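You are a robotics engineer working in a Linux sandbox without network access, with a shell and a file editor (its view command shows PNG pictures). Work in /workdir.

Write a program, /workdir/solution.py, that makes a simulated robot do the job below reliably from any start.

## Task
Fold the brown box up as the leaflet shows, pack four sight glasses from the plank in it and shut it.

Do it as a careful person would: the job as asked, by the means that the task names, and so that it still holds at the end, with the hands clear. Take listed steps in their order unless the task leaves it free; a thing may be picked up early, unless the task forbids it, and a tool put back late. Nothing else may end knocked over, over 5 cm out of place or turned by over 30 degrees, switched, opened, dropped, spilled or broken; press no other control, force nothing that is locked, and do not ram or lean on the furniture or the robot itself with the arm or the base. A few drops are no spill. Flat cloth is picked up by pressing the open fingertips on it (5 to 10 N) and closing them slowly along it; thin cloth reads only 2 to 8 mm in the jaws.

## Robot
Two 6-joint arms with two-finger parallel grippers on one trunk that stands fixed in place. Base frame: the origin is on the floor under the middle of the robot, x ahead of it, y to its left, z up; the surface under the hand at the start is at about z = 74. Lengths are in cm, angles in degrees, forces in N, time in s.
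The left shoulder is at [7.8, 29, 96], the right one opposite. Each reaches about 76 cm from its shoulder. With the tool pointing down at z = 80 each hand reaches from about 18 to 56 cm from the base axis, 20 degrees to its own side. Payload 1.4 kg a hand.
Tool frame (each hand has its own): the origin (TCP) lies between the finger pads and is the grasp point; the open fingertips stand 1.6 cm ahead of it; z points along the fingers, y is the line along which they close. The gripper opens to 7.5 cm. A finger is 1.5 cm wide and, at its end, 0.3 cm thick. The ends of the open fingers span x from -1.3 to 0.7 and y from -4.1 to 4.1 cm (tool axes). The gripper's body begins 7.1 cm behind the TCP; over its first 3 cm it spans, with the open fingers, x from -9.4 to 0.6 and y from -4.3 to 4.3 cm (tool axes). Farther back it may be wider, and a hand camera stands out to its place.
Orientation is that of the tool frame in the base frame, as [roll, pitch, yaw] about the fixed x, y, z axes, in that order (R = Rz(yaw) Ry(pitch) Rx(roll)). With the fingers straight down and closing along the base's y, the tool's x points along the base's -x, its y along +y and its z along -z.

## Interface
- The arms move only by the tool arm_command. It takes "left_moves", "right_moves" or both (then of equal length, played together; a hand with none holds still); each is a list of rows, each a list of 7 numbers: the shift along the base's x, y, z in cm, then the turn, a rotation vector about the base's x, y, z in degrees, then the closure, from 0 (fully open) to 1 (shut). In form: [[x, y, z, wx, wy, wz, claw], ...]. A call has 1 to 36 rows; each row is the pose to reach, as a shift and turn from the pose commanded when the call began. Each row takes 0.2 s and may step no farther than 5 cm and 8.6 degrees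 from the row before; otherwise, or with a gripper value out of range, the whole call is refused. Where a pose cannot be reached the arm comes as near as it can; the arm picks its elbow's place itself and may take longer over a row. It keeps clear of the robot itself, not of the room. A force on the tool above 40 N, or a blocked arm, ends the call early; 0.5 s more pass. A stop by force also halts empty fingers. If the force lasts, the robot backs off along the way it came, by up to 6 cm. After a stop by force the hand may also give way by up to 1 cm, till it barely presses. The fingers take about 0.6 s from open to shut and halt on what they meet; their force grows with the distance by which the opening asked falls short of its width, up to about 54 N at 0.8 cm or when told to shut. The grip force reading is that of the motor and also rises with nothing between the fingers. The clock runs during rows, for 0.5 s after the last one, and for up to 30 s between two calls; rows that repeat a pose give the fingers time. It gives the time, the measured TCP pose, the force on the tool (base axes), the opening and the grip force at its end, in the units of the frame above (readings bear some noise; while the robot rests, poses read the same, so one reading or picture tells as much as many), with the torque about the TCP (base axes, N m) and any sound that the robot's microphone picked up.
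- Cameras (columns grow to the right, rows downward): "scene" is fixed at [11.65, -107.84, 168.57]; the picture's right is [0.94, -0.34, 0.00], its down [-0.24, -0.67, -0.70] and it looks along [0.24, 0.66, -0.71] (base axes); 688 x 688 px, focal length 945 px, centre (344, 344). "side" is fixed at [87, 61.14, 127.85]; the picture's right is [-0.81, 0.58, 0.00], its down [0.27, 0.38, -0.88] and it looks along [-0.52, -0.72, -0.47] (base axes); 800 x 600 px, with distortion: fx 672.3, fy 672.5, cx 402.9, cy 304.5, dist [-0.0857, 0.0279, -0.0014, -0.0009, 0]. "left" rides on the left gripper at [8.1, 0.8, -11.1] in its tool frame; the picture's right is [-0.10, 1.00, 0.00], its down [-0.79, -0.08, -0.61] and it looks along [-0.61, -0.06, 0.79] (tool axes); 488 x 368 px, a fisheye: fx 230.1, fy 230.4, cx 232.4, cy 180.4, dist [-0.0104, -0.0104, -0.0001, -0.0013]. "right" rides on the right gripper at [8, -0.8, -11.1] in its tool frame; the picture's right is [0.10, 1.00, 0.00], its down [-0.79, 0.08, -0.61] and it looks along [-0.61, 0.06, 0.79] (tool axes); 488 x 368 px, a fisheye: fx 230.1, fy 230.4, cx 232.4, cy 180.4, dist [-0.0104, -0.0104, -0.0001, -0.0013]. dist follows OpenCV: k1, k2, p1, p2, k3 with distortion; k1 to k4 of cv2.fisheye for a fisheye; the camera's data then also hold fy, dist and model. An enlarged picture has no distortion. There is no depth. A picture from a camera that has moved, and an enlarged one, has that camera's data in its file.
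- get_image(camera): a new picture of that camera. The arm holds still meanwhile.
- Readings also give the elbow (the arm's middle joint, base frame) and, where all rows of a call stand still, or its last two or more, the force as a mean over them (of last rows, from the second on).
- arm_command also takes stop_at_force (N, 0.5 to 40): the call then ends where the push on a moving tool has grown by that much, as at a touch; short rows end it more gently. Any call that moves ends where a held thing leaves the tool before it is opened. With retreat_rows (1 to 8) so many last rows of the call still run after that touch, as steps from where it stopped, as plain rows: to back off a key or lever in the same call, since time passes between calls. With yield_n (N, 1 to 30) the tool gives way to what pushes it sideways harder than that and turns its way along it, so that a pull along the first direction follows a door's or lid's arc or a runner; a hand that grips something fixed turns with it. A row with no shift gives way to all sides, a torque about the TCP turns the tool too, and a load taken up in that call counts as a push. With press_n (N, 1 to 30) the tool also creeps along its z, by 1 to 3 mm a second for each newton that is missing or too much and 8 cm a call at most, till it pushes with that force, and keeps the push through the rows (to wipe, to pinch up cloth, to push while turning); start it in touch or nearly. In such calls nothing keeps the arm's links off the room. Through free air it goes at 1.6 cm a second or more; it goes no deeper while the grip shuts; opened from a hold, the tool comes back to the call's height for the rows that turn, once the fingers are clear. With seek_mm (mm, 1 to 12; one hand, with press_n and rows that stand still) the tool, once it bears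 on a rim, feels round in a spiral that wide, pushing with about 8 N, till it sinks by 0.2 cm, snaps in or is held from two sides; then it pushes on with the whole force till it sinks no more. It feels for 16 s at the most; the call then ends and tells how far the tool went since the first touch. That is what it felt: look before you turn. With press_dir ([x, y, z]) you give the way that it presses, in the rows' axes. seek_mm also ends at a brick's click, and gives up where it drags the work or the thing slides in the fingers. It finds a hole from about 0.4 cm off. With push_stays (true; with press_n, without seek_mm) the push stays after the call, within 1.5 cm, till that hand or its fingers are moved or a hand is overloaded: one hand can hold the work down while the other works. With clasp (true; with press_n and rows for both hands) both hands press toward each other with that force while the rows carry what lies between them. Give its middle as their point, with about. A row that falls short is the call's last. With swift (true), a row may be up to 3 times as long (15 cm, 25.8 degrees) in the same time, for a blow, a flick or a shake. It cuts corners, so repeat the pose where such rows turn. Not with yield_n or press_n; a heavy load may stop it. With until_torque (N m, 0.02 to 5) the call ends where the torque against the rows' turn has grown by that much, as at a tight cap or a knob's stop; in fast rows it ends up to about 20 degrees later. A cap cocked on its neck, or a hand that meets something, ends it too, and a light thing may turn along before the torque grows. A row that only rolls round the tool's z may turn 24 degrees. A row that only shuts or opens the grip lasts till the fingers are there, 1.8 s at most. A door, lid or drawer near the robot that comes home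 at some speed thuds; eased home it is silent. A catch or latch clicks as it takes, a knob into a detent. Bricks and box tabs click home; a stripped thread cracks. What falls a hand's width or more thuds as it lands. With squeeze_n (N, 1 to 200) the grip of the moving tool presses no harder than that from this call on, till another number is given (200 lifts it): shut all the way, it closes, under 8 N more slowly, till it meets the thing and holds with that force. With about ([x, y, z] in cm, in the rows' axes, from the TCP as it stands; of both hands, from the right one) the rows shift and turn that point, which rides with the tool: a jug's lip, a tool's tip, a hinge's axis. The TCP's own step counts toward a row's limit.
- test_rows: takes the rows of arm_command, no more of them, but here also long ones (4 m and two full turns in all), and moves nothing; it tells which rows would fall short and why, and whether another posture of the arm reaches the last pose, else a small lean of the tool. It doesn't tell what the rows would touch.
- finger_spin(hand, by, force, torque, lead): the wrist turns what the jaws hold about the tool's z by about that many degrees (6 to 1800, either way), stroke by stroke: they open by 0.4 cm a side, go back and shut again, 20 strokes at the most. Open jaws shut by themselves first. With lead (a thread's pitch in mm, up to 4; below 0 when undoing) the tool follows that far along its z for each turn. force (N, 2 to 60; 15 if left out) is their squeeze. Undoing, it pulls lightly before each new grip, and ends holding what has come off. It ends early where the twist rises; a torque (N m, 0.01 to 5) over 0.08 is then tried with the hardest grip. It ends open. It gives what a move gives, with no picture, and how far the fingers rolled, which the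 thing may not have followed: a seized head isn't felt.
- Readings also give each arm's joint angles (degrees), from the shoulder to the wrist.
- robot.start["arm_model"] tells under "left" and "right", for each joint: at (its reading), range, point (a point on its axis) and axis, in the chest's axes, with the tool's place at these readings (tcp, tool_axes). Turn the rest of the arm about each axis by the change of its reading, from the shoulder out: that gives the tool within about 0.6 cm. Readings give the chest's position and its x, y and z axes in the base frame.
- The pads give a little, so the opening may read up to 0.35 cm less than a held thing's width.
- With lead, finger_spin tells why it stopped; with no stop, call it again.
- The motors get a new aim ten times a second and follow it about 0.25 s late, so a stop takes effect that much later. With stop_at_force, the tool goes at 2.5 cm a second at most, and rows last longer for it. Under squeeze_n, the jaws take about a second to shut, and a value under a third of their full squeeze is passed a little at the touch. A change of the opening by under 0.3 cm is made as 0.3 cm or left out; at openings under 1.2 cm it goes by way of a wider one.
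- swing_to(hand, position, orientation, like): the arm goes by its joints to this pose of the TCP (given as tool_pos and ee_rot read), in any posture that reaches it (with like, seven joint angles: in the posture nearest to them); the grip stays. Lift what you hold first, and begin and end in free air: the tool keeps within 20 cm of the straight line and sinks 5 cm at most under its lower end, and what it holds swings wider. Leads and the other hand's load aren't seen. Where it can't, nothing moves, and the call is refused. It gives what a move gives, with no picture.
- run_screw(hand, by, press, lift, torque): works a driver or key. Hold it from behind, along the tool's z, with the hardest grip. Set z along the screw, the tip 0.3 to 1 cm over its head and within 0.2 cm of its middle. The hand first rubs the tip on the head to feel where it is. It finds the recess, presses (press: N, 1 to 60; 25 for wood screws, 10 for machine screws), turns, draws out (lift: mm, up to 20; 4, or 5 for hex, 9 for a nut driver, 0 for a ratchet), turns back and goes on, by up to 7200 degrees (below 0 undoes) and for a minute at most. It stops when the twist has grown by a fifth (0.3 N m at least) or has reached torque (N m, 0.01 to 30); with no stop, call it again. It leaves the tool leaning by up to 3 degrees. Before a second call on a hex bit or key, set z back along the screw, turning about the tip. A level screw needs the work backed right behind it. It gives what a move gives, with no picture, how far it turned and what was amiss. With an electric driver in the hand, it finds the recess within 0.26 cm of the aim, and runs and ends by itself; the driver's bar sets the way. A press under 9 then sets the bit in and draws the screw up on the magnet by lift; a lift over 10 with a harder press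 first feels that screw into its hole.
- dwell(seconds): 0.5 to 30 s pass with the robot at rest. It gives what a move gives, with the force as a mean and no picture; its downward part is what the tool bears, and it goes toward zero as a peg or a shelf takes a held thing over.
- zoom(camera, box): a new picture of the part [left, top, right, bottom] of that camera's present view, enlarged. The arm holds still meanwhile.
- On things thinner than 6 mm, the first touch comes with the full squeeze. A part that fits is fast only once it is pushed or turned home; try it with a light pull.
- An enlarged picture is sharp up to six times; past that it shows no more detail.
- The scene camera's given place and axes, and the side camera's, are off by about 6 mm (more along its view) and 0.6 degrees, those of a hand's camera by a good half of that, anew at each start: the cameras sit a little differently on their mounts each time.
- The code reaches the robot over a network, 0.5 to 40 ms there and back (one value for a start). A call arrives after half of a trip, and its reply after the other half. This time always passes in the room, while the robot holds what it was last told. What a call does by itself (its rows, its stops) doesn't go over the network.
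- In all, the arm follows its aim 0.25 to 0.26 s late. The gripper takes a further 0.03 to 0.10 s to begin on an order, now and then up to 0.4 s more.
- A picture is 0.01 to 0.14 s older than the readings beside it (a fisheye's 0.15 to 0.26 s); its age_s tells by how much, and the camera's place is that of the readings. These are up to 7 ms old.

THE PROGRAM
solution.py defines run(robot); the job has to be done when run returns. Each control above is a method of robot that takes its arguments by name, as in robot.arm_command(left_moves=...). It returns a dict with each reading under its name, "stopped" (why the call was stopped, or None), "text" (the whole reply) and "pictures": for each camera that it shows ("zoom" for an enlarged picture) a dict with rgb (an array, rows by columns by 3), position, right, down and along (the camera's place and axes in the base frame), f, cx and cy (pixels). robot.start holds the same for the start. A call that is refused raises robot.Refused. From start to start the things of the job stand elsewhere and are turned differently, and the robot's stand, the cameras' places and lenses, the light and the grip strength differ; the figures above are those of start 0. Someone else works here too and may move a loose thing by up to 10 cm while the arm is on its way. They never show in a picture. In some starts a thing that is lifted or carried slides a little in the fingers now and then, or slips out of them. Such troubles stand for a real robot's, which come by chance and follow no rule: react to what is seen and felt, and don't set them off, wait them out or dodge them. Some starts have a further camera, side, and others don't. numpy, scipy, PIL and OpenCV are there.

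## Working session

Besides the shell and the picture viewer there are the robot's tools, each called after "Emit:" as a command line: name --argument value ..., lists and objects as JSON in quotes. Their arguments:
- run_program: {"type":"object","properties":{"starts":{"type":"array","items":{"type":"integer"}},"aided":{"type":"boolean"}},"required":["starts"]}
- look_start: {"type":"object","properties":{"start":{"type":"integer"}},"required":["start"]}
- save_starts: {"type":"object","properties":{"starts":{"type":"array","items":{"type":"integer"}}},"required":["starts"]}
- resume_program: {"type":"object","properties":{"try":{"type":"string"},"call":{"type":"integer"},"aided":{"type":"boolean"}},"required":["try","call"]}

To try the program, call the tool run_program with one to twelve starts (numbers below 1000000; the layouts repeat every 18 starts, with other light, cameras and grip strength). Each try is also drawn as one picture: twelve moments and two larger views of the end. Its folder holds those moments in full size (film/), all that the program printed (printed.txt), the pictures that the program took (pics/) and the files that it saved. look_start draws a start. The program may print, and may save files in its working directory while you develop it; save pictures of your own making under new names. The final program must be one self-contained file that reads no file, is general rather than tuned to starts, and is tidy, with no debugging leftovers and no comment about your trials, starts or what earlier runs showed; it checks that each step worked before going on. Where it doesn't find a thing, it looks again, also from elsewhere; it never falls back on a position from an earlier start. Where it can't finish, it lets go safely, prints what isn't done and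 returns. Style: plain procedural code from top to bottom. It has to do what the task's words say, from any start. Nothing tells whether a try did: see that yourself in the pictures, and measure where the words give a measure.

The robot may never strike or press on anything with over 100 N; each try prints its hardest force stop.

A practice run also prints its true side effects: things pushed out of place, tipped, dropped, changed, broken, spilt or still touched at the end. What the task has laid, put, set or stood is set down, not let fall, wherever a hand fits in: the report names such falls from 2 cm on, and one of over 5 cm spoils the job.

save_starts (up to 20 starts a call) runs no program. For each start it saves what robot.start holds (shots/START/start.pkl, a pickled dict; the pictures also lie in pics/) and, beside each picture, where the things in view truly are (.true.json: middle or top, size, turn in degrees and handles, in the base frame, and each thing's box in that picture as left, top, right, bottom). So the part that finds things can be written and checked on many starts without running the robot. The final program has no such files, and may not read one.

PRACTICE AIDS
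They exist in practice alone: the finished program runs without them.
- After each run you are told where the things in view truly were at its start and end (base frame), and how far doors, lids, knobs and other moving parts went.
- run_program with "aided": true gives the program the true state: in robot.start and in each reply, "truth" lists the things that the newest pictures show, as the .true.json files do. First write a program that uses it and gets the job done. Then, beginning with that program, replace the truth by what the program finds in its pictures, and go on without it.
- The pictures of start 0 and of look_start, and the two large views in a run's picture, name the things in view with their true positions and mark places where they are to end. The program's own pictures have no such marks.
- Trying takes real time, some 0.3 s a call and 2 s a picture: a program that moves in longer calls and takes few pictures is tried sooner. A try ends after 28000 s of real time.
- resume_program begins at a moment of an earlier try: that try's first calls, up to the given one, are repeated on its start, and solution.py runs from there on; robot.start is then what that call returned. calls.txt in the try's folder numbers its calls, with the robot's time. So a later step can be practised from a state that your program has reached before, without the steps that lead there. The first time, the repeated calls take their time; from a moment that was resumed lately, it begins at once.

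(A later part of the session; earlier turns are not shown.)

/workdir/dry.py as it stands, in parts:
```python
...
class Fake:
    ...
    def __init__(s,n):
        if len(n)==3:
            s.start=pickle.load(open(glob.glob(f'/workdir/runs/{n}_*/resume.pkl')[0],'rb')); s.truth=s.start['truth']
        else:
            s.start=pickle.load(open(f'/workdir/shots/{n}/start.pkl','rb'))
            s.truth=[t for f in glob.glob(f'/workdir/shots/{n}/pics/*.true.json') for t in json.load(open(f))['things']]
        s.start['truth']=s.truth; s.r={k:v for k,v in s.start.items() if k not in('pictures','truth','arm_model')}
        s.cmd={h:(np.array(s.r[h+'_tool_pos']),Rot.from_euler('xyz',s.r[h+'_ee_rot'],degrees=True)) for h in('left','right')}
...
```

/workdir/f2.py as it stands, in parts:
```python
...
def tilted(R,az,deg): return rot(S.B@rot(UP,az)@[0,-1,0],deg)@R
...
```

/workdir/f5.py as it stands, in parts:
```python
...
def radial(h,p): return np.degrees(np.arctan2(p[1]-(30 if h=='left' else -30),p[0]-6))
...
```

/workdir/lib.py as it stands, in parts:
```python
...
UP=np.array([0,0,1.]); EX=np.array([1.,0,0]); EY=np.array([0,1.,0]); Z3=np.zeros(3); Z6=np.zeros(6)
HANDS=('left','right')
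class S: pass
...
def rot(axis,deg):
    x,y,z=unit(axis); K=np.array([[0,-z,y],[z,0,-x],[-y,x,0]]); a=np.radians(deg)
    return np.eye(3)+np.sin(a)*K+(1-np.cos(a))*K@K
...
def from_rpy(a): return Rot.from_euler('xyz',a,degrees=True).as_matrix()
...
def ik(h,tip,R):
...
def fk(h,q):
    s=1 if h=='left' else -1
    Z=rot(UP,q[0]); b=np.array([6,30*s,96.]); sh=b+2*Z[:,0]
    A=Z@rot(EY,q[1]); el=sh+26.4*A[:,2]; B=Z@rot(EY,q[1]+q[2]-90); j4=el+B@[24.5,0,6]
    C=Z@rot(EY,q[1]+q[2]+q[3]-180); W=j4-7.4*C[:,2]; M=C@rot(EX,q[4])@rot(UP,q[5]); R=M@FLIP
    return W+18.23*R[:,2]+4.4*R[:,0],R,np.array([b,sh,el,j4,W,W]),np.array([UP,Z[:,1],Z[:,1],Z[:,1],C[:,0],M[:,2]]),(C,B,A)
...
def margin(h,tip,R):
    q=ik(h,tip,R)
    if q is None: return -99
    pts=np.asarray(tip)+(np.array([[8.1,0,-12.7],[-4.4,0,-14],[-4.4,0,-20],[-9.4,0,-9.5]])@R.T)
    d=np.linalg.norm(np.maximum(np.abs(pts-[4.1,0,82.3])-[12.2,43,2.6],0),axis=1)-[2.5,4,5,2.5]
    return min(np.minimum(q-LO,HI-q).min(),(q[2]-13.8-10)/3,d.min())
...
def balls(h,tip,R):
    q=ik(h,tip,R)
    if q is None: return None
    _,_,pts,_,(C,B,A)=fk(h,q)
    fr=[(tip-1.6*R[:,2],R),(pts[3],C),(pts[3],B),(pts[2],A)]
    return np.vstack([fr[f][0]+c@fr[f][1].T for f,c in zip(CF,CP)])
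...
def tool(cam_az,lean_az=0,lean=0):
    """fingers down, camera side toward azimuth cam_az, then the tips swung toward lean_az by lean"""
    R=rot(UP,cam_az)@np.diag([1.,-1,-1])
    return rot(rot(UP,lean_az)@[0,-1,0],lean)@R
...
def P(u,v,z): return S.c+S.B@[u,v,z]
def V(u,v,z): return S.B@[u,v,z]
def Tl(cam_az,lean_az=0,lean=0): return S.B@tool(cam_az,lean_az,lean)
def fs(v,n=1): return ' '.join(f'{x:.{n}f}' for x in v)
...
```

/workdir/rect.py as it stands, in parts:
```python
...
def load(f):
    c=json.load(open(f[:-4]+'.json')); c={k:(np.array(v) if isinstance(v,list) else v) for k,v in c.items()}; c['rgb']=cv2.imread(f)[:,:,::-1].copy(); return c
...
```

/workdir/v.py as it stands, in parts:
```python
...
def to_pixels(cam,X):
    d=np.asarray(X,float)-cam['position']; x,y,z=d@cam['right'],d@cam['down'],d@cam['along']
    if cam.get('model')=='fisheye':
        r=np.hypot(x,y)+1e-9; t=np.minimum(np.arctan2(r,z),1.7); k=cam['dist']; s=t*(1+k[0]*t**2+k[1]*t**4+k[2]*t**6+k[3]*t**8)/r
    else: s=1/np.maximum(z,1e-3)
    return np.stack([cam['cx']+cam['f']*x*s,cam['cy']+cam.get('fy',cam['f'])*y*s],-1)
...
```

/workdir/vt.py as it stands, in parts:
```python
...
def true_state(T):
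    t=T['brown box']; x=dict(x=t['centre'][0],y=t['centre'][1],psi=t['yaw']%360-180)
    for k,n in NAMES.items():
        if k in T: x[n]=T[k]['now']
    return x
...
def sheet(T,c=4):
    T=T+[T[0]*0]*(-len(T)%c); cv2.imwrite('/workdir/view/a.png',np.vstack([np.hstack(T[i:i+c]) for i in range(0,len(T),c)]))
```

```bash
cd /workdir && cat > c5.py <<'E'
exec(open('/workdir/vt.py').read())
D=pickle.load(open(f'runs/078_start3/cal.pkl','rb')); res=pickle.load(open('c4.pkl','rb')); rows=[]
def skew(a): return np.array([[0,-a[2],a[1]],[a[2],0,-a[0]],[-a[1],a[0],0]])
for o,(x,sd,a) in zip(D,res):
    if o['tag']!='late': continue
    h=o['h']; R=from_rpy(o['r'][h+'_ee_rot']); tip=np.array(o['r'][h+'_tool_pos'])+1.6*R[:,2]
    q=ik(h,tip,R); _,_,pts,ax,_=fk(h,q); J=np.vstack([ax.T,np.radians(np.cross(ax,tip-pts)).T])
    e=np.array([x[k] for k in ('cx','cy','cz','cu','cv','ch')]); sdv=np.array([sd[k] for k in ('cx','cy','cz','cu','cv','ch')])
    com=tip-R@[3,0,13]; tau=np.sum(ax*np.cross((com-pts)/100,[0,0,-9]),1)
    rows.append(dict(h=h,J=J,e=e,sd=sdv,tau=tau,R=R,tip=tip,cam=o['pic']['position'],c=np.array([x['x'],x['y'],74]),q=q,pts=pts))
def design(r,use):
    J,R,tip=r['J'],r['R'],r['tip']; cols=[J]; sd=[3]*6
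    M=np.zeros((6,6)); M[3:,:3]=R; M[:3,3:]=R; M[3:,3:]=-np.radians(skew(tip-r['cam']))@R; cols.append(M); sd+=[.3]*3+[.35]*3
    b=np.zeros((6,3)); b[2,2]=1; b[3:,2]=np.radians(np.cross(UP,tip-r['c'])); b[3,0]=b[4,1]=1; cols.append(b); sd+=[.05,.05,.3] if 't' not in use else [2,2,2]
    if 'z' in use: cols.append(np.eye(6)[:,5:]); sd+=[2]
    if 'g' in use: cols.append(J*r['tau']); sd+=[.3,.3,.3,2,2,2]
    if 'k' in use: cols.append(J*(r['q']-[0,20,90,50,0,0])/100); sd+=[3]*6
    if 'b' in use: cols.append(np.vstack([np.eye(3),-np.radians(skew(tip-r['pts'][0]))])[:,:2]); sd+=[2,2]
    if 'p' in use: cols.append(np.vstack([R,np.zeros((3,3))])); sd+=[3]*3
    if 'o' in use: cols.append(np.vstack([np.zeros((3,3)),R])); sd+=[2]*3
    return np.hstack(cols),np.array(sd)
for use in ('','g','k','t','tz','b','p','o','tzb','tzg','tzk'):
    for h in HANDS:
        rr=[r for r in rows if r['h']==h]; A=[design(r,use)[0] for r in rr]; sd=design(rr[0],use)[1]; y=[r['e'] for r in rr]; w=[1/np.hypot(r['sd'],[.15,.15,.15,.05,.05,.05]) for r in rr]; out=[]
        for i in range(len(rr)):
            k=[j for j in range(len(rr)) if j!=i]; AA=np.vstack([A[j]*w[j][:,None] for j in k]); yy=np.concatenate([y[j]*w[j] for j in k])
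            p=np.linalg.solve(AA.T@AA+np.diag(sd**-2.),AA.T@yy); out.append(y[i]-A[i]@p)
        print(f'{use:4}',h[0],'rms',fs(np.sqrt(np.mean(np.square(out),0)),2),'  ',*[fs(p[i:i+6])+' |' for i in range(0,len(p),6)])
E
python3 c5.py
```

```text
     l rms 0.19 0.52 0.20 0.12 0.10 0.20    0.6 0.4 0.4 0.8 -0.1 1.2 | 0.4 0.0 -0.5 -0.1 0.6 -0.0 | 0.0 -0.0 0.1 |
     r rms 0.28 0.27 0.28 0.30 0.20 0.39    0.7 -1.5 4.1 -7.3 -0.9 3.3 | 0.2 0.2 -1.3 -0.1 0.1 -0.1 | -0.4 -0.1 -0.9 |
g    l rms 0.18 0.53 0.19 0.11 0.11 0.19    0.6 -0.1 -0.1 0.7 -0.2 1.1 | 0.4 0.0 -0.5 -0.1 0.6 -0.0 | 0.0 -0.0 0.1 0.0 0.1 0.2 | 0.3 0.8 -1.0 |
g    r rms 0.25 0.49 0.28 0.23 0.24 0.26    0.8 -3.8 5.6 -6.5 -1.0 3.0 | 0.2 0.1 -1.1 -0.2 0.1 -0.1 | -0.3 -0.1 -0.7 0.0 0.7 -0.7 | 1.2 1.6 1.1 |
k    l rms 0.19 0.49 0.17 0.13 0.11 0.21    0.8 0.1 0.4 0.9 -0.1 1.2 | 0.4 0.0 -0.4 -0.1 0.6 -0.0 | 0.0 -0.0 0.1 0.2 0.0 -0.2 | -0.6 -0.5 -0.2 |
k    r rms 0.27 0.60 0.36 0.23 0.22 0.23    0.8 -1.9 4.8 -6.7 -1.0 3.1 | 0.1 0.1 -1.2 -0.2 -0.1 -0.1 | -0.3 -0.1 -0.7 0.1 1.1 -1.6 | -1.5 -0.9 -0.2 |
t    l rms 0.20 0.52 0.20 0.12 0.10 0.20    0.6 0.3 0.6 0.7 -0.1 1.1 | 0.4 0.0 -0.6 -0.1 0.5 -0.0 | 0.1 -0.0 0.2 |
t    r rms 0.29 0.25 0.25 0.13 0.14 0.15    0.5 -0.7 0.8 -5.0 -0.9 2.8 | 0.1 -0.1 -0.3 -0.0 0.1 -0.0 | -1.7 0.1 -0.2 |
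tz   l rms 0.20 0.53 0.20 0.11 0.11 0.20    0.6 0.2 0.5 0.9 -0.1 1.1 | 0.4 0.0 -0.6 -0.1 0.5 -0.0 | 0.1 -0.1 0.2 -0.2 |
tz   r rms 0.27 0.24 0.26 0.14 0.12 0.14    0.5 -0.5 1.3 -5.7 -0.9 2.9 | 0.1 -0.1 -0.3 -0.0 0.1 -0.0 | -1.6 0.1 -0.2 0.4 |
b    l rms 0.18 0.42 0.21 0.09 0.09 0.13    0.5 0.5 0.2 0.9 -0.6 1.7 | 0.4 0.2 -0.5 0.0 0.6 -0.1 | 0.0 -0.0 -0.1 0.6 -0.7 |
b    r rms 0.25 0.34 0.29 0.30 0.19 0.40    0.7 -1.9 4.0 -7.1 -0.8 3.3 | 0.2 0.1 -1.3 -0.1 0.1 -0.1 | -0.4 -0.1 -0.9 -0.2 0.4 |
p    l rms 0.18 0.52 0.20 0.12 0.10 0.20    0.6 0.3 0.5 0.7 -0.0 0.6 | 0.5 0.0 -0.4 0.0 0.1 -0.0 | 0.0 -0.0 0.1 -0.1 0.5 -0.6 |
p    r rms 0.28 0.28 0.28 0.30 0.20 0.39    0.7 -1.5 4.1 -7.3 -0.9 1.5 | 0.2 0.0 -1.3 -0.0 -0.2 -0.0 | -0.4 -0.1 -0.9 -0.0 0.2 -1.9 |
o    l rms 0.19 0.52 0.20 0.12 0.10 0.20    0.6 0.4 0.4 0.7 -0.1 1.2 | 0.0 0.0 -0.0 -0.1 0.6 -0.0 | 0.0 -0.0 0.1 0.4 0.0 -0.5 |
o    r rms 0.28 0.28 0.28 0.31 0.21 0.39    0.7 -1.5 4.2 -7.4 -0.9 3.4 | 0.0 0.0 -0.0 -0.1 0.1 -0.0 | -0.3 -0.1 -0.9 0.2 0.2 -1.4 |
tzb  l rms 0.18 0.43 0.21 0.09 0.09 0.13    0.4 0.3 0.1 1.2 -0.7 1.7 | 0.3 0.2 -0.6 0.0 0.5 -0.1 | 0.2 -0.0 0.0 -0.3 0.6 -0.7 |
tzb  r rms 0.24 0.18 0.25 0.12 0.11 0.13    0.5 -0.5 1.0 -5.5 -0.7 2.7 | 0.1 -0.1 -0.3 -0.1 0.1 -0.0 | -1.7 0.1 -0.1 0.3 -0.4 -0.0 |
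tzg  l rms 0.19 0.55 0.19 0.11 0.11 0.19    0.6 -0.4 0.1 0.8 -0.2 1.1 | 0.4 0.0 -0.5 -0.1 0.6 -0.0 | 0.1 -0.1 0.2 -0.1 0.0 0.1 | 0.2 0.2 0.8 -0.8 |
tzg  r rms 0.29 0.27 0.26 0.13 0.11 0.14    0.5 -1.6 1.9 -5.1 -0.9 2.8 | 0.1 -0.1 -0.3 -0.1 0.2 -0.0 | -1.5 0.1 -0.1 0.1 0.0 0.3 | -0.3 0.7 0.8 0.3 |
tzk  l rms 0.18 0.51 0.16 0.12 0.12 0.20    0.8 -0.5 0.8 1.1 -0.1 1.2 | 0.3 0.0 -0.5 -0.1 0.6 -0.0 | 0.2 -0.2 0.2 -0.4 0.4 0.1 | -0.7 -1.2 -0.5 -0.2 |
tzk  r rms 0.25 0.30 0.25 0.10 0.11 0.12    0.6 -1.0 0.8 -4.4 -1.0 2.7 | 0.1 -0.1 -0.3 -0.2 0.1 -0.0 | -1.6 0.1 -0.1 -0.2 -0.3 0.7 | -0.7 -1.9 -0.5 -0.1 |
```

```bash
cd /workdir && cat > c6.py <<'E'
exec(open('/workdir/vt.py').read())
import json
T=[]
for n in range(18):
    s=pickle.load(open(f'shots/{n}/start.pkl','rb')); cam=s['pictures']['scene']; k=2.8
    X,Y=np.meshgrid(np.arange(85,5,-1/k),np.arange(35,-75,-1/k),indexing='ij')
    px=to_pixels(cam,np.stack([X,Y,X*0+74],-1)).astype(np.float32)
    im=cv2.remap(cam['rgb'][:,:,::-1],px-.5,None,cv2.INTER_AREA); im=np.clip(im*1.4,0,255).astype(np.uint8)
    for x in (20,40,60): cv2.line(im,(0,int((85-x)*k)),(8,int((85-x)*k)),(0,255,255))
    for y in (20,0,-20,-40,-60): cv2.line(im,(int((35-y)*k),im.shape[0]-8),(int((35-y)*k),im.shape[0]),(0,255,255))
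    cv2.putText(im,str(n),(12,18),0,.6,(0,255,255),2); T.append(im)
    th={t['name']:t for f in glob.glob(f'shots/{n}/pics/*.true.json') for t in json.load(open(f))['things']}
    print(n,th['brown box']['centre'],round(th['brown box']['yaw']%360-180),'plank',th['plank']['centre'][:2],th['plank']['yaw'],[ (k,t['centre'][:2]) for k,t in th.items() if not k.startswith(('brown','plank','sight'))],cam['position'].round(),list(s['pictures']))
sheet(T,6)
E
python3 c6.py
```

```text
0 [38.5, -18.0, 74.1] -17 plank [34.0, 17.6] 0.0 [] [  12. -108.  169.] ['scene', 'right', 'left', 'side']
1 [41.3, -15.8, 74.1] 20 plank [43.3, 10.5] -92.0 [] [ 31. -76. 151.] ['scene', 'right', 'left', 'side']Traceback (most recent call last):
  File "/workdir/c6.py", line 13, in <module>
    print(n,th['brown box']['centre'],round(th['brown box']['yaw']%360-180),'plank',th['plank']['centre'][:2],th['plank']['yaw'],[ (k,t['centre'][:2]) for k,t in th.items() if not k.startswith(('brown','plank','sight'))],cam['position'].round(),list(s['pictures']))
                                                                                    ~~^^^^^^^^^
KeyError: 'plank'
```

View /workdir/view/a.png

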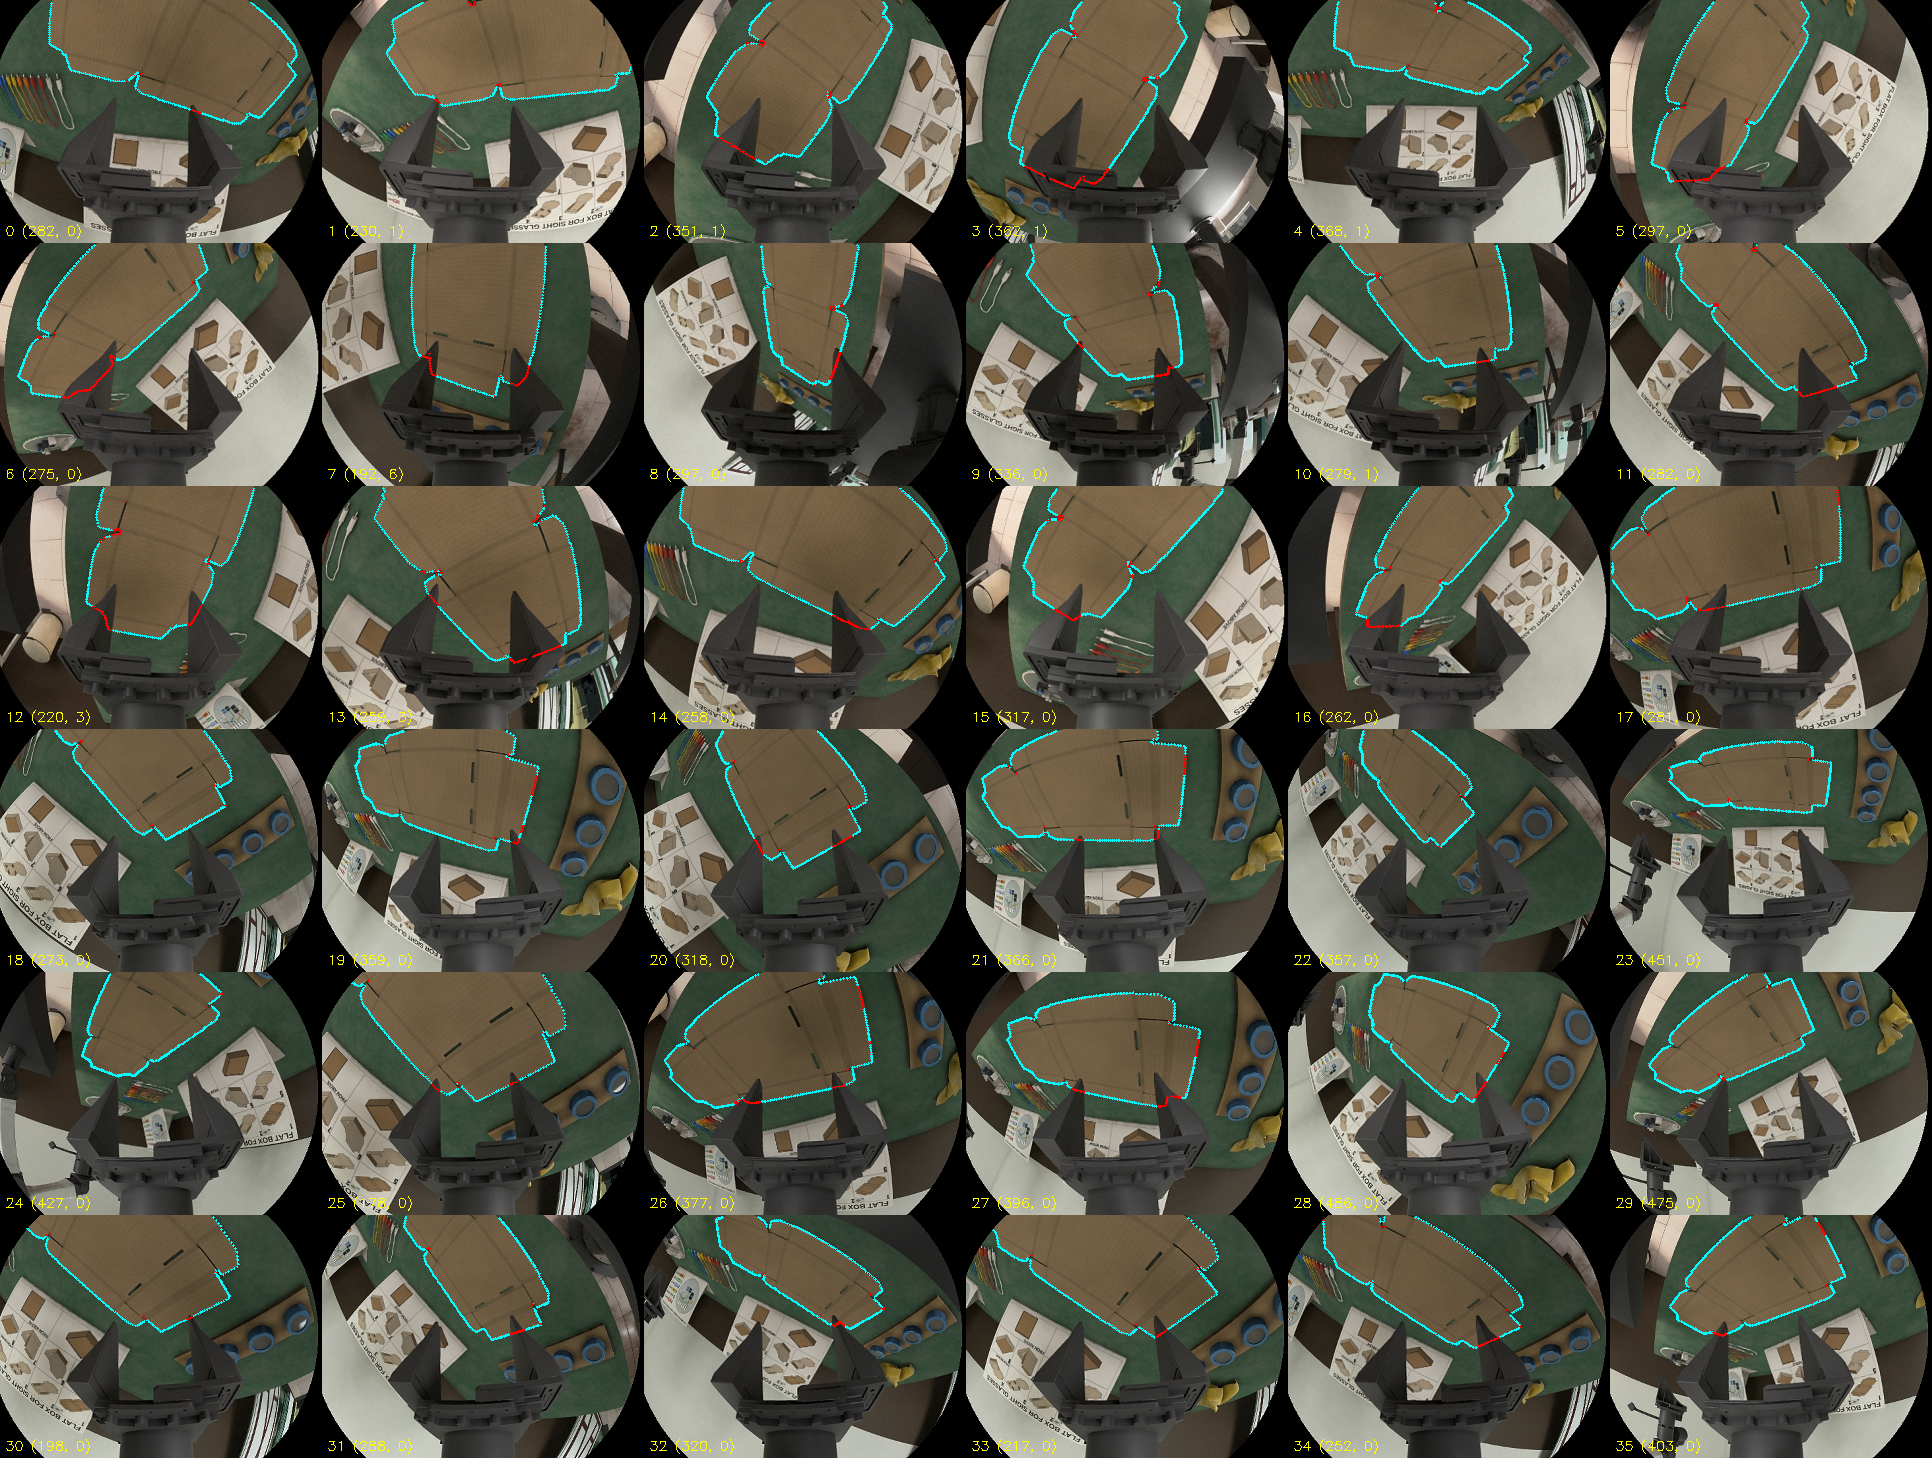

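```bash
cd /workdir && sed -i "s/th\['plank'\]\['centre'\]\[:2\],th\['plank'\]\['yaw'\],/[(t['centre'][:2],t['yaw']) for k,t in th.items() if k=='plank'],/; s/,cam\['position'\].round(),list(s\['pictures'\])//" c6.py && python3 c6.py
```

```text
0 [38.5, -18.0, 74.1] -17 plank [([34.0, 17.6], 0.0)] []
1 [41.3, -15.8, 74.1] 20 plank [([43.3, 10.5], -92.0)] []
2 [44.3, -15.9, 74.1] 9 plank [] []
3 [39.5, -18.9, 74.1] -9 plank [([38.7, 9.7], -92.0)] [('duster', [59.8, 21.9])]
4 [43.4, -29.4, 74.1] 19 plank [] []
5 [34.1, -11.3, 74.1] -32 plank [([34.9, 15.9], -90.0)] []
6 [45.3, -13.4, 74.1] 32 plank [([43.6, 14.9], -94.0)] []
7 [33.7, -23.3, 74.1] -30 plank [([33.6, 6.4], -94.0)] [('duster', [54.8, 16.9])]
8 [37.8, -13.1, 74.1] -13 plank [([45.0, 15.5], -94.0)] []
9 [41.7, -21.9, 74.1] -32 plank [([40.8, 3.7], -92.0)] [('duster', [59.8, 16.9])]
10 [43.9, -19.7, 74.1] 9 plank [([42.7, 5.1], -89.0)] []
11 [35.3, -22.6, 74.1] 7 plank [] []
12 [43.7, -22.2, 74.1] -18 plank [([45.4, 3.7], -89.0)] []
13 [46.6, -21.6, 74.1] -19 plank [([48.7, 4.0], -95.0)] []
14 [40.3, -11.6, 74.1] -5 plank [([33.5, 14.4], -89.0)] [('duster', [54.8, 26.9])]
15 [43.7, -16.9, 74.1] 6 plank [([44.5, 8.7], -90.0)] [('duster', [64.8, 21.9])]
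16 [45.3, -26.8, 74.1] 13 plank [([42.7, -0.2], -88.0)] []
17 [52.5, -17.3, 74.1] -2 plank [([48.5, 9.5], -89.0)] []
```

View /workdir/view/a.png

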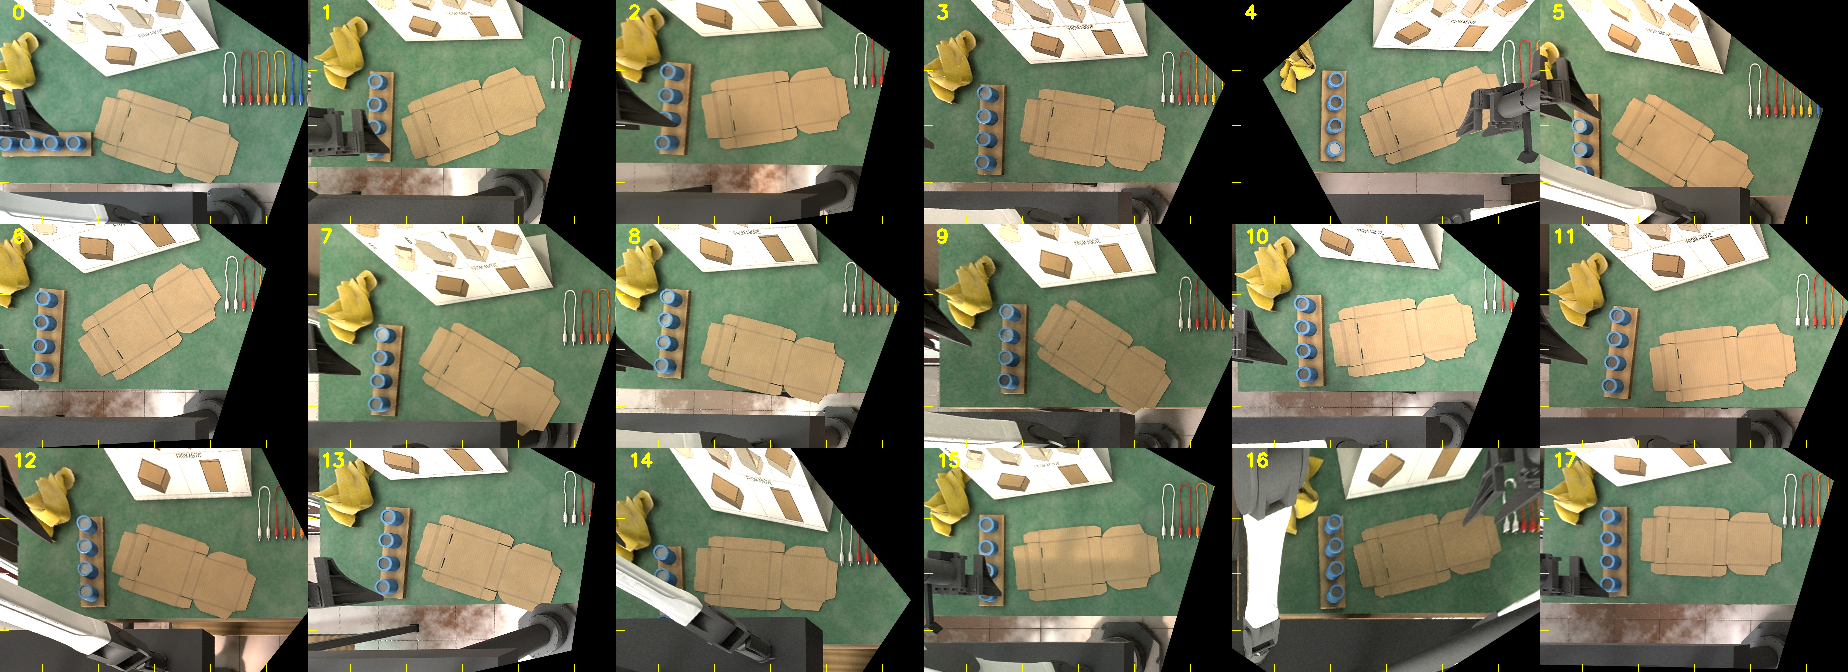

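```bash
cd /workdir && cat > c7.py <<'E'
exec(open('/workdir/lib.py').read()); exec(open('/workdir/f1.py').read()); exec(open('/workdir/f2.py').read()); exec(open('/workdir/f5.py').read())
def keys():
    K={}
    K['wall']=[('right',P(13,-11.3,0),Tl(270,0,-6)),('right',P(13,-11.3,4),Tl(270,0,-6)),('right',P(8.25,-4,7.5),Tl(270,0,5)),('right',P(-9.5,-11.3,2),Tl(270,180,35)),('right',P(-6,-2,3),Tl(270,180,38)),('right',P(-6,-2,8),Tl(270,180,10))]
    K['hold']=[('left',P(-8.5,6,z),tilted(Tl(90,270,32),0,6)) for z in (1.4,8)]+[('right',P(8.5,-4,z),tilted(Tl(270,90,25),180,4)) for z in (1.4,8)]
    def e(h,s,e,R): R=tilted(R,90+90*s,8); return [(h,P(s*11.7,e*12.4,7),R),(h,P(s*2.5,e*8.3,1.3),R),(h,P(s*2.5,e*10,7.5),R)]
    K['ears']=e('right',1,1,Tl(270,90,8))+e('right',1,-1,Tl(270,90,33))+e('right',-1,-1,Tl(270,90,33))
    K['earL']=e('left',-1,1,Tl(90,270,33))
    K['front']=[('left',P(1,v,z),tilted(Tl(180,0,20),270,l)) for v,z,l in ((21,9,45),(8.65,7.2,45),(7.5,7,38),(5.9,4.9,25),(5.9,3.2,14),(6,1.6,4),(7.5,1,0),(8.35,8,0))]
    K['click']=[('left',P(-4.3,8.3,z),Tl(180,0,21)) for z in (1.6,8)]+[('right',P(6.5,7.9,z),tilted(Tl(270,90,2),180,10)) for z in (5,7)]
    K['grab']=[('left',P(0,8.3,z),Tl(180,0,25)) for z in (1.6,8)]
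    K['flat']=[('right',P(s*u,-22,z),Tl(270,90-90*s,t)) for s in (1,-1) for u,z,t in ((7.8,9,10),(5,1.5,36),(7,.3,5))]
    R=Tl(180,0,25); piv=P(0,-8.68,.15); Q=rot(V(1,0,0),80); Q2=rot(V(1,0,0),40)
    K['pitch']=[('right',P(0,8.35,z),R) for z in (1.6,9)]+[('right',piv+q@(P(0,8.35,1.6)-piv),q@R) for q in (Q,Q2)]
    K['pack']=[('left',P(3.3,-3.4,z),tool(radial('left',P(3,-3,0))+180,radial('left',P(3,-3,0)),35)) for z in (.85,9)]
    K['lid']=[('left',P(-2,v,z),Tl(180,270,l)) for v,z,l in ((12,8,50),(9.1,3.8,50),(7.2,6,27))]+[('right',P(2,v,z),Tl(150,60,55)) for v,z in ((-35,10),(-33,2.2),(-23,10),(-15,9))]+[('right',P(2,-8.9,7.5),Tl(165,75,45)),('right',P(2,3,5),Tl(165,75,26))]
    return K
for psi in (-25,-12,0,12):
    print('psi',psi)
    for y in (-9,-13,-17,-21,-25,-29):
        row=[]
        for x in (33,36,39,42,45):
            S.c=np.array([x,y,74.]); S.B=rot(UP,psi)
            row.append(','.join(k for k,v in keys().items() if min(margin(*a) for a in v)<2) or 'OK')
        print('  y',y,' | '.join(f'{r:28}' for r in row))
E
python3 c7.py
```

```text
psi -25
  y -9 ears,flat,pitch,lid          | ears,click,flat,pitch,lid    | ears,click,pitch,lid         | ears,click,lid               | wall,ears,click,lid         
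  y -13 ears,flat,pitch,lid          | ears,flat,pitch,lid          | ears,click,lid               | ears,click,lid               | wall,ears,front,click,lid   
  y -17 ears,flat,pitch,lid          | ears,flat,pitch,lid          | ears,lid                     | ears,front,click,pack,lid    | wall,ears,front,click,pack,lid
  y -21 ears,flat                    | ears,flat,pack,lid           | ears,front,pack,lid          | ears,front,click,grab,pack,lid | wall,ears,front,click,grab,pack,lid
  y -25 ears,front,flat,pack,lid     | ears,front,grab,pack,lid     | ears,front,grab,pack,lid     | ears,front,click,grab,pack,lid | wall,ears,earL,front,click,grab,pack,lid
  y -29 ears,front,click,grab,flat,pack,lid | ears,front,click,grab,pack,lid | ears,earL,front,click,grab,pack,lid | ears,earL,front,click,grab,pack,lid | wall,hold,ears,earL,front,click,grab,pack,lid
psi -12
  y -9 ears,click,pitch,lid         | ears,click,lid               | ears,click                   | wall,ears,click              | wall,ears,click             
  y -13 ears,click                   | ears                         | ears,click                   | wall,ears,click              | wall,ears,click             
  y -17 ears,click                   | ears                         | ears                         | ears,click,pack              | wall,ears,front,click,pack,lid
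  y -21 ears,click                   | ears,pack                    | ears,front,pack              | ears,front,click,pack,lid    | wall,ears,front,click,grab,pack,lid
  y -25 ears,front,click,pack,lid    | ears,front,pack,lid          | ears,front,grab,pack,lid     | ears,front,click,grab,pack,lid | wall,ears,front,click,grab,pack,lid
  y -29 ears,front,click,grab,flat,pitch,pack,lid | ears,front,click,grab,pack,lid | ears,front,click,grab,pack,lid | ears,front,click,grab,pack,lid | wall,ears,earL,front,click,grab,flat,pack,lid
psi 0
  y -9 ears,click,grab,pitch        | ears,click                   | wall,ears,click              | wall,ears,click              | wall,ears,click,flat        
  y -13 ears,click,grab,pitch        | ears,click                   | ears,click                   | wall,ears,click              | wall,ears,click,flat        
  y -17 ears,click,grab,pitch,lid    | ears,click,lid               | ears,lid                     | wall,ears,click,pack,lid     | wall,ears,front,click,flat,pack,lid
  y -21 ears,click,grab,pitch,lid    | ears,click,pack,lid          | ears,pack,lid                | ears,front,pack,lid          | wall,ears,front,click,grab,flat,pack,lid
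  y -25 ears,front,click,grab,flat,pitch,pack,lid | ears,front,click,grab,flat,pitch,pack,lid | ears,front,click,grab,pack,lid | ears,front,click,grab,pack,lid | wall,ears,front,click,grab,flat,pack,lid
  y -29 ears,front,click,grab,flat,pitch,pack,lid | ears,front,click,grab,flat,pitch,pack,lid | ears,front,click,grab,flat,pitch,pack,lid | ears,front,click,grab,flat,pitch,pack,lid | wall,ears,front,click,grab,flat,pitch,pack,lid
psi 12
  y -9 hold,ears,earL,front,click,grab,pitch,lid | ears,earL,click,lid          | wall,ears,click,lid          | wall,ears,click,flat,lid     | wall,hold,ears,click,flat,lid
  y -13 hold,ears,earL,front,click,grab,pitch,lid | ears,earL,click,lid          | ears,lid                     | wall,ears,click,flat,lid     | wall,hold,ears,click,flat,lid
  y -17 hold,ears,earL,front,click,grab,pitch,lid | ears,earL,click,lid          | ears,lid                     | wall,ears,flat,pack,lid      | wall,ears,front,click,flat,pack,lid
  y -21 hold,ears,earL,front,click,grab,flat,pitch,lid | ears,earL,click,flat,pitch,pack,lid | ears,flat,pitch,pack,lid     | wall,ears,front,grab,flat,pitch,pack,lid | wall,ears,front,click,grab,flat,pitch,pack,lid
  y -25 hold,ears,earL,front,click,grab,flat,pitch,pack,lid | ears,earL,front,click,grab,flat,pitch,pack,lid | ears,front,click,grab,flat,pitch,pack,lid | wall,ears,front,click,grab,flat,pitch,pack,lid | wall,hold,ears,front,click,grab,flat,pitch,pack,lid
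  y -29 hold,ears,earL,front,click,grab,flat,pitch,pack,lid | ears,earL,front,click,grab,flat,pitch,pack,lid | ears,front,click,grab,flat,pitch,pack,lid | wall,ears,front,click,grab,flat,pitch,pack,lid | wall,hold,ears,front,click,grab,flat,pitch,pack,lid
```

```bash
cd /workdir && python3 - <<'E'
exec(open('/workdir/lib.py').read())
L=pickle.load(open('runs/078_start8/log2.pkl','rb'))
for sent,r,kw in L[-3:]:
    p,R=sent['right']; print(ik('right',p,R),p,margin('right',p,R),r['right_joint angles'],[v for k,v in r.items() if 'reach' in k])
    b=balls('right',p,R); d=np.linalg.norm(np.maximum(np.abs(b-[4.1,0,82.3])-[12.2,43,2.6],0),axis=1)-CR; i=np.argmin(d[:72]); print(i//9,b[i],d[i], (np.hypot(b[:72,0]-6,b[:72,1]+30)-CR[:72]).min())
import glob
s=pickle.load(open('shots/8/start.pkl','rb')); print(s['chest position'],list(s.keys()))
for n in range(18):
    s=pickle.load(open(f'shots/{n}/start.pkl','rb')); print(n,s['chest position'],s['left_tool_pos'],s['right_tool_pos'],s['arm_model']['right']['point'][0],s['left_opening'],s['pictures']['right']['f'],s['pictures']['right']['cx'],s['pictures']['scene']['rgb'].shape,s['pictures']['scene'].get('dist'))
E
grep -h -o "heard[^}]*" runs/062_*/printed.txt | head -3; cat runs/062_*/printed.txt | tail -22 | cut -c1-200
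```

```text
[ 57.8   34.48  99.08  51.55 -29.31  19.3 ] [32.04 -7.77 83.1 ] 10.870311697953968 [57.8, 34.1, 0.0, 99.3, 51.3, 118.5, -18.4] []
2 [24.47 -4.86 90.61] 9.365409136914934 25.14108700986021
[ 22.6  -68.27 158.69  52.43  -0.01  56.91] [ 21.8  -27.42  89.71] 9.767381665569625 [22.4, -68.4, 0.0, 158.5, 53.5, 90.5, -56.3] []
0 [ 21.6  -27.32  90.1 ] 6.920491613662143 -1.2811543553695284
[ 26.6  -71.27 161.69  56.43   3.99  60.91] [ 19.57 -26.08  87.48] 8.122321206082086 [23.3, -69.3, 0.0, 159.1, 53.5, 90.0, -57.0] ["row 1 (row 1: the arm would meet the robot's body; short by 1.1 cm and 4.0 degrees)"]
0 [ 19.37 -26.01  87.88] 3.778602020140638 -1.7590130008830442
[-0.0, 0.0, 96.02] ['stopped', 'text', 'time', 'left_tool_pos', 'left_ee_rot', 'left_contact_force', 'left_moment', 'left_opening', 'left_finger_force', 'left_joint angles', 'left_elbow', 'right_tool_pos', 'right_ee_rot', 'right_contact_force', 'right_moment', 'right_opening', 'right_finger_force', 'right_joint angles', 'right_elbow', 'chest position', 'chest axes', 'pictures', 'arm_model']
0 [-0.0, -0.01, 96.01] [30.07, 14.47, 99.07] [31.47, -11.74, 97.9] [6.0, -30.0, -4.09] 7.5 230.1 232.4 (688, 688, 3) None
1 [0.02, -0.0, 96.01] [31.82, 53.39, 95.29] [31.17, -12.04, 97.65] [6.0, -30.0, -4.09] 7.49 230.1 232.4 (688, 688, 3) None
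2 [0.01, 0.01, 95.99] [30.43, 14.27, 102.24] [35.56, -17.26, 95.33] [6.0, -30.0, -4.09] 7.5 230.1 232.4 (688, 688, 3) None
3 [-0.01, -0.01, 96.01] [34.97, 18.74, 95.26] [26.19, -8.13, 101.2] [6.0, -30.0, -4.09] 7.5 230.1 232.4 (688, 688, 3) None
4 [0.01, 0.0, 96.0] [29.64, 39.71, 95.17] [32.46, -32.12, 95.23] [6.0, -30.0, -4.09] 7.51 230.1 232.4 (688, 688, 3) None
5 [-0.0, -0.0, 95.99] [30.54, 25.29, 95.36] [32.57, -7.93, 95.41] [6.0, -30.0, -4.09] 7.49 230.1 232.4 (688, 688, 3) None
6 [0.01, -0.01, 96.01] [28.49, 17.86, 100.28] [26.99, -5.73, 95.27] [6.0, -30.0, -4.09] 7.51 230.1 232.4 (688, 688, 3) None
7 [0.02, -0.0, 95.99] [31.94, 9.73, 95.39] [29.36, -15.76, 98.22] [6.0, -30.0, -4.09] 7.51 230.1 232.4 (688, 688, 3) None
8 [-0.0, 0.0, 96.02] [34.81, 18.69, 95.3] [27.14, -4.92, 95.27] [6.0, -30.0, -4.09] 7.51 230.1 232.4 (688, 688, 3) None
9 [-0.02, -0.0, 95.99] [31.4, 11.98, 95.25] [29.82, -15.45, 99.51] [6.0, -30.0, -4.09] 7.5 230.1 232.4 (688, 688, 3) None
10 [0.01, -0.01, 96.01] [26.89, 44.42, 99.63] [30.36, -13.92, 97.62] [6.0, -30.0, -4.09] 7.5 230.1 232.4 (688, 688, 3) None
11 [0.0, -0.01, 95.99] [27.63, 43.97, 100.14] [28.27, -18.19, 101.92] [6.0, -30.0, -4.09] 7.5 230.1 232.4 (688, 688, 3) None
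12 [-0.01, 0.0, 96.01] [35.05, 49.37, 95.33] [30.45, -13.74, 100.47] [6.0, -30.0, -4.09] 7.5 230.1 232.4 (688, 688, 3) None
13 [-0.0, -0.01, 95.99] [32.02, 9.46, 95.29] [34.26, -19.68, 95.27] [6.0, -30.0, -4.09] 7.5 230.1 232.4 (688, 688, 3) None
14 [0.0, 0.02, 96.0] [35.84, 17.12, 95.36] [26.66, -6.18, 98.81] [6.0, -30.0, -4.09] 7.5 230.1 232.4 (688, 688, 3) None
15 [0.01, 0.01, 96.01] [36.39, 15.92, 95.31] [30.57, -13.45, 101.16] [6.0, -30.0, -4.09] 7.5 230.1 232.4 (688, 688, 3) None
16 [0.01, 0.03, 95.99] [36.67, 46.43, 95.06] [32.81, -22.22, 99.52] [6.0, -30.0, -4.09] 7.5 230.1 232.4 (688, 688, 3) None
17 [0.01, -0.0, 95.98] [33.64, 51.31, 95.2] [31.46, -11.2, 95.32] [6.0, -30.0, -4.09] 7.5 230.1 232.4 (688, 688, 3) None
heard: click, click
heard': 'click, click'
sq 40 37.0 [90.6, 84.1, 180.7, 88.8, 88.8] 355.4 [37.1, -9.8, 76.4] 0
off [90.5, 84.0, 180.6, 88.8, 88.8] 355.1 [37.1, -9.8, 76.4] 0
UNREACH gap 5 6 -0.2
   note {'left hand out of reach, approached as far as the arm can': 'row 6 (row 6: the arm would meet the other arm; short by 2.8 cm and 0.0 degrees)'}
Traceback (most recent call last):
  File "solution.py", line 381, in run
    rise(h,3); fine('off'); let_go('left'); fine('free')
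                            ~~~~~~^^^^^^^^
  File "solution.py", line 290, in let_go
    mv(h,[W(here(h),w=4.5,F=Z3,n=3),W(here(h)+8*UP,bias=Z6)])
    ~~^^^^^^^^^^^^^^^^^^^^^^^^^^^^^^^^^^^^^^^^^^^^^^^^^^^^^^^
  File "solution.py", line 137, in mv
    def mv(h,ways,**kw): return move(**{h:ways},**kw)
                                ~~~~^^^^^^^^^^^^^^^^^
  File "solution.py", line 127, in move
    if any('reach' in k for k in extra): raise RuntimeError('reach')
                                         ^^^^^^^^^^^^^^^^^^^^^^^^^^^
RuntimeError: reach
```

```bash
cd /workdir && for r in 048 052 054 061; do echo "#### $r"; sed -n '/^def run/,$p' runs/${r}_*/solution.py; done; cat runs/048_*/printed.txt | cut -c1-220 | head -30; tail -32 runs/054_*/printed.txt | cut -c1-170
```

```text
#### 048
def run(robot):
    init(robot); box_truth()
    move(right=[W(P(0,-5,12),Tl(270))],left=[W([25,20,95],tool(180))])
    for s in (1,-1):
        place(np.array([39,np.clip(S.c[1],-22,-17)]))
        wall(s,tries=6)
#### 052
def run(robot):
    init(robot); upd(robot.get_image(camera='side')); box_truth(); S.pics['side']=0
    S.aim['left']['w']=0.
    for s,e in ((1,1),(1,-1),(-1,-1)): ear('right',s,e,Tl(270,90,8 if e>0 else 33))
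    let_go('left'); mv('left',[W(P(-9,12,9),Tl(90,270,25),3.6)]); look('right'); state('ears')
    hold('right',1,-4,tilted(Tl(270,90,25),180,4)); look('left'); state('held')
    ear('left',-1,1,Tl(90,270,33)); look('left'); state('ears')
    front()
#### 054
def run(robot):
    init(robot); upd(robot.get_image(camera='side')); box_truth(); S.pics['side']=0
    S.aim['left']['w']=0.; S.aim['right']['w']=0.; h='left'; side=20; u=1.
    def way(v,z,lean,w,Fv=0,Fz=0): return W(P(u,v,z),tilted(Tl(180,0,side),270,lean),w,V(0,Fv,Fz),np.array([0,-w/2,0]))
    for i,(v,z,lean,w,fv,fz) in enumerate(((7.5,7.0,38,4.2,3,2),(6.4,6.0,30,4.0,3,4),(5.9,4.9,25,3.6,0,5),(5.9,4.0,20,3.4,0,5),(5.9,3.2,14,3.3,-3,4),(6.0,1.6,4,3.0,-3,2),(6.8,1.0,0,2.1,0,0))):
        mv(h,[way(v,z,lean,w,fv,fz)],step=.6,turn=4); peek(f'{v} {z}'); show('',h)
        if i==1: mv('right',[W(w=3.,n=3)])
    mv(h,[W(P(u,8.35,1.0),w=0,at=Z3,F=Z3,n=5),W(n=3)]); peek('shut'); show('',h)
    let_go(h); look(h); state('front')
#### 061
def run(robot):
    init(robot); upd(robot.get_image(camera='side')); box_truth(); h='left'
    let_go('right'); mv('right',[W(P(6,-8,12),Tl(270,90,10),0)])
    mv(h,[W(P(-4.5,8.3,8),Tl(180,0,35),4.)]); trim(h); mv(h,[W(P(-4.5,8.3,1.6))]); trim(h); mv(h,[W(w=0,n=4),W(n=6)],squeeze_n=6); show('hold',h); fine('pinch')
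    h='right'; R=tilted(Tl(270,270,3),180,10)
    mv(h,[W(P(5.5,7.9,7),R,0)]); trim(h); mv(h,[W(P(5.5,7.9,5.4))]); touch(h); fine('touch')
    for f in (10,20): push(h,f*UP,2); fine(f); show('',h)
    for q in (15,40): mv('left',[W(w=1.6,n=3)]); fine('open'); mv('left',[W(w=0,n=6)],squeeze_n=q); fine(f'sq {q} {grip("left")}')
    rise(h,3); fine('off'); let_go('left'); fine('free')
== left side box 39.2 -17.1 7
level -4.2 lo -2.3 g0 g10 g13 w0 6.72 6.64/23 6.38/23 4.66/20
== left side box 38.3 -17.3 8 FS11 FbE7
d 2.3 lo -3.6 w0 6.3 6.14/19 5.71/20 4.69/19 == held box 36.6 -17.6 8 FS52 FbE7
== left side box 36.4 -17.6 8 FS26 FbE7
d 2.7 lo -3.5 w0 6.29 5.74/18 5.08/19 3.32/12 2.94/16 2.18/20 1.73/18 1.15/18 wt 1.2 == held box 34.9 -17.9 8 FS122
== left side box 34.9 -17.9 8 FS72 FbE7
STOP row 2 right  d 4.5 lo -3.6 w0 5.11 4.49/16 3.68/2 == held box 33.5 -18.1 7 FS107 FbE6
== left side box 33.4 -18.1 8 FS72 FbE6
STOP row 3 right  d 4.5 lo -4.0 w0 5.05 4.39/19 3.78/24 3.11/11 == held box 30.3 -18.8 6 FS110 FbE4
== left side box 30.3 -18.8 6 FS74 FbE6
d 4.5 lo -4.2 w0 5.08 4.28/18 2.78/15 2.02/19 1.82/20 wt 1.9 == held box 28.1 -19.1 6 FfE-14 FS141 FbE-15
== left side box 28.1 -19.1 6 FS84
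== right side box 38.5 -18.7 1 FS78
level -0.0 lo -0.7 g11 w0 7.42 7.3/29 6.88/22 4.78/17
== right side box 42.2 -18.0 3 NS20 NbE13 FS78
d 2.5 lo -3.4 w0 6.31 6.06/20 5.56/22 4.67/22 == held box 42.2 -18.0 3 NS78 NbE13 FS78
== right side box 42.2 -18.0 3 NS38 NbE13 FS78
d 3.2 lo -4.0 w0 3.68 3.17/20 2.78/26 1.57/18 1.56/19 wt 1.5 == held box 42.5 -17.9 2 NS139 NfE-10 NbE-11 FS78
== right side box 42.5 -17.9 2 NS83 FS78
STOP row 2 right e commanded pose is now the measured one Traceback (most recent call last):
  File "<frozen runpy>", line 203, in _run_module_as_main
  File "<frozen runpy>", line 88, in _run_code
  File "solution.py", line 278, in run
    wall(s,tries=6)
    ~~~~^^^^^^^^^^^
  File "solution.py", line 261, in wall
    mv(h,[W(w=x,F=more(),at=inner(x),n=2)],squeeze_n=35); txt+=f' {opening(h)}/{force(h)[2]:.0f}'
== 7.5 7.0 t469 box 37.4 -17.8 1 IW13 WT19 FbE81 FS84 fW91 FfE100 NfE94 NbE86 NS75
 l 1.39 6.63 8.13 |e 0.4 -0.9 1.1 |r -3 -1 0 |F -0 3 4 | 4.24 0.4
== 6.4 6.0 t471 box 37.4 -17.8 1 IW14 WT44 FbE81 FS85 fW91 FfE103 NfE101 NbE86 NS78
 l 1.42 5.39 6.95 |e 0.4 -1.0 0.9 |r -3 -0 1 |F -1 4 4 | 3.94 0.2
== 5.9 4.9 t474 box 37.4 -17.9 1 IW13 WT64 FbE81 FS84 fW91 FfE102 NfE105 NbE86 NS83
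 l 1.43 5.09 5.70 |e 0.4 -0.8 0.8 |r -3 -0 1 |F -1 3 8 | 3.7 2.8
== 5.9 4.0 t475 box 37.4 -17.9 1 IW30 WT65 FbE81 FS85 fW91 FfE99 NfE104 NbE86 NS85
 l 1.38 5.13 4.88 |e 0.4 -0.8 0.9 |r -3 0 1 |F -1 5 12 | 3.41 1.4
== 5.9 3.2 t476 box 37.4 -17.9 1 IW46 WT81 FbE81 FS88 fW88 FfE91 NfE91 NbE86 NS88
 l 1.45 5.60 3.50 |e 0.5 -0.3 0.3 |r -1 0 1 |F -0 1 4 | 3.41 1.2
== 6.0 1.6 t477 box 37.3 -17.4 1 IW56 WT93 FbE80 FS89 fW88 FfE89 NfE89 NbE86 NS89
 l 1.37 5.85 1.85 |e 0.4 -0.2 0.3 |r -1 0 1 |F -0 1 4 | 2.86 1.0
== 6.8 1.0 t478 box 37.2 -17.8 1 IW65 WT93 FbE80 FS90 fW89 FfE90 NfE90 NbE86 NS90
 l 1.32 6.17 1.54 |e 0.3 -0.6 0.5 |r -2 -0 1 |F 1 3 5 | 2.18 11.9
== shut t481 box 37.2 -18.2 1 IW108 WT72 FbE80 FS88 fW90 FfE90 NfE90 NbE86 NS88
 l 1.42 7.53 1.47 |e 0.4 -0.8 0.5 |r -2 -1 1 |F 3 -4 8 | 0.88 28.3
== front t483 box 37.2 -18.1 1 IW108 WT70 FbE80 FS88 fW90 FfE90 NfE90 NbE86 NS88
```

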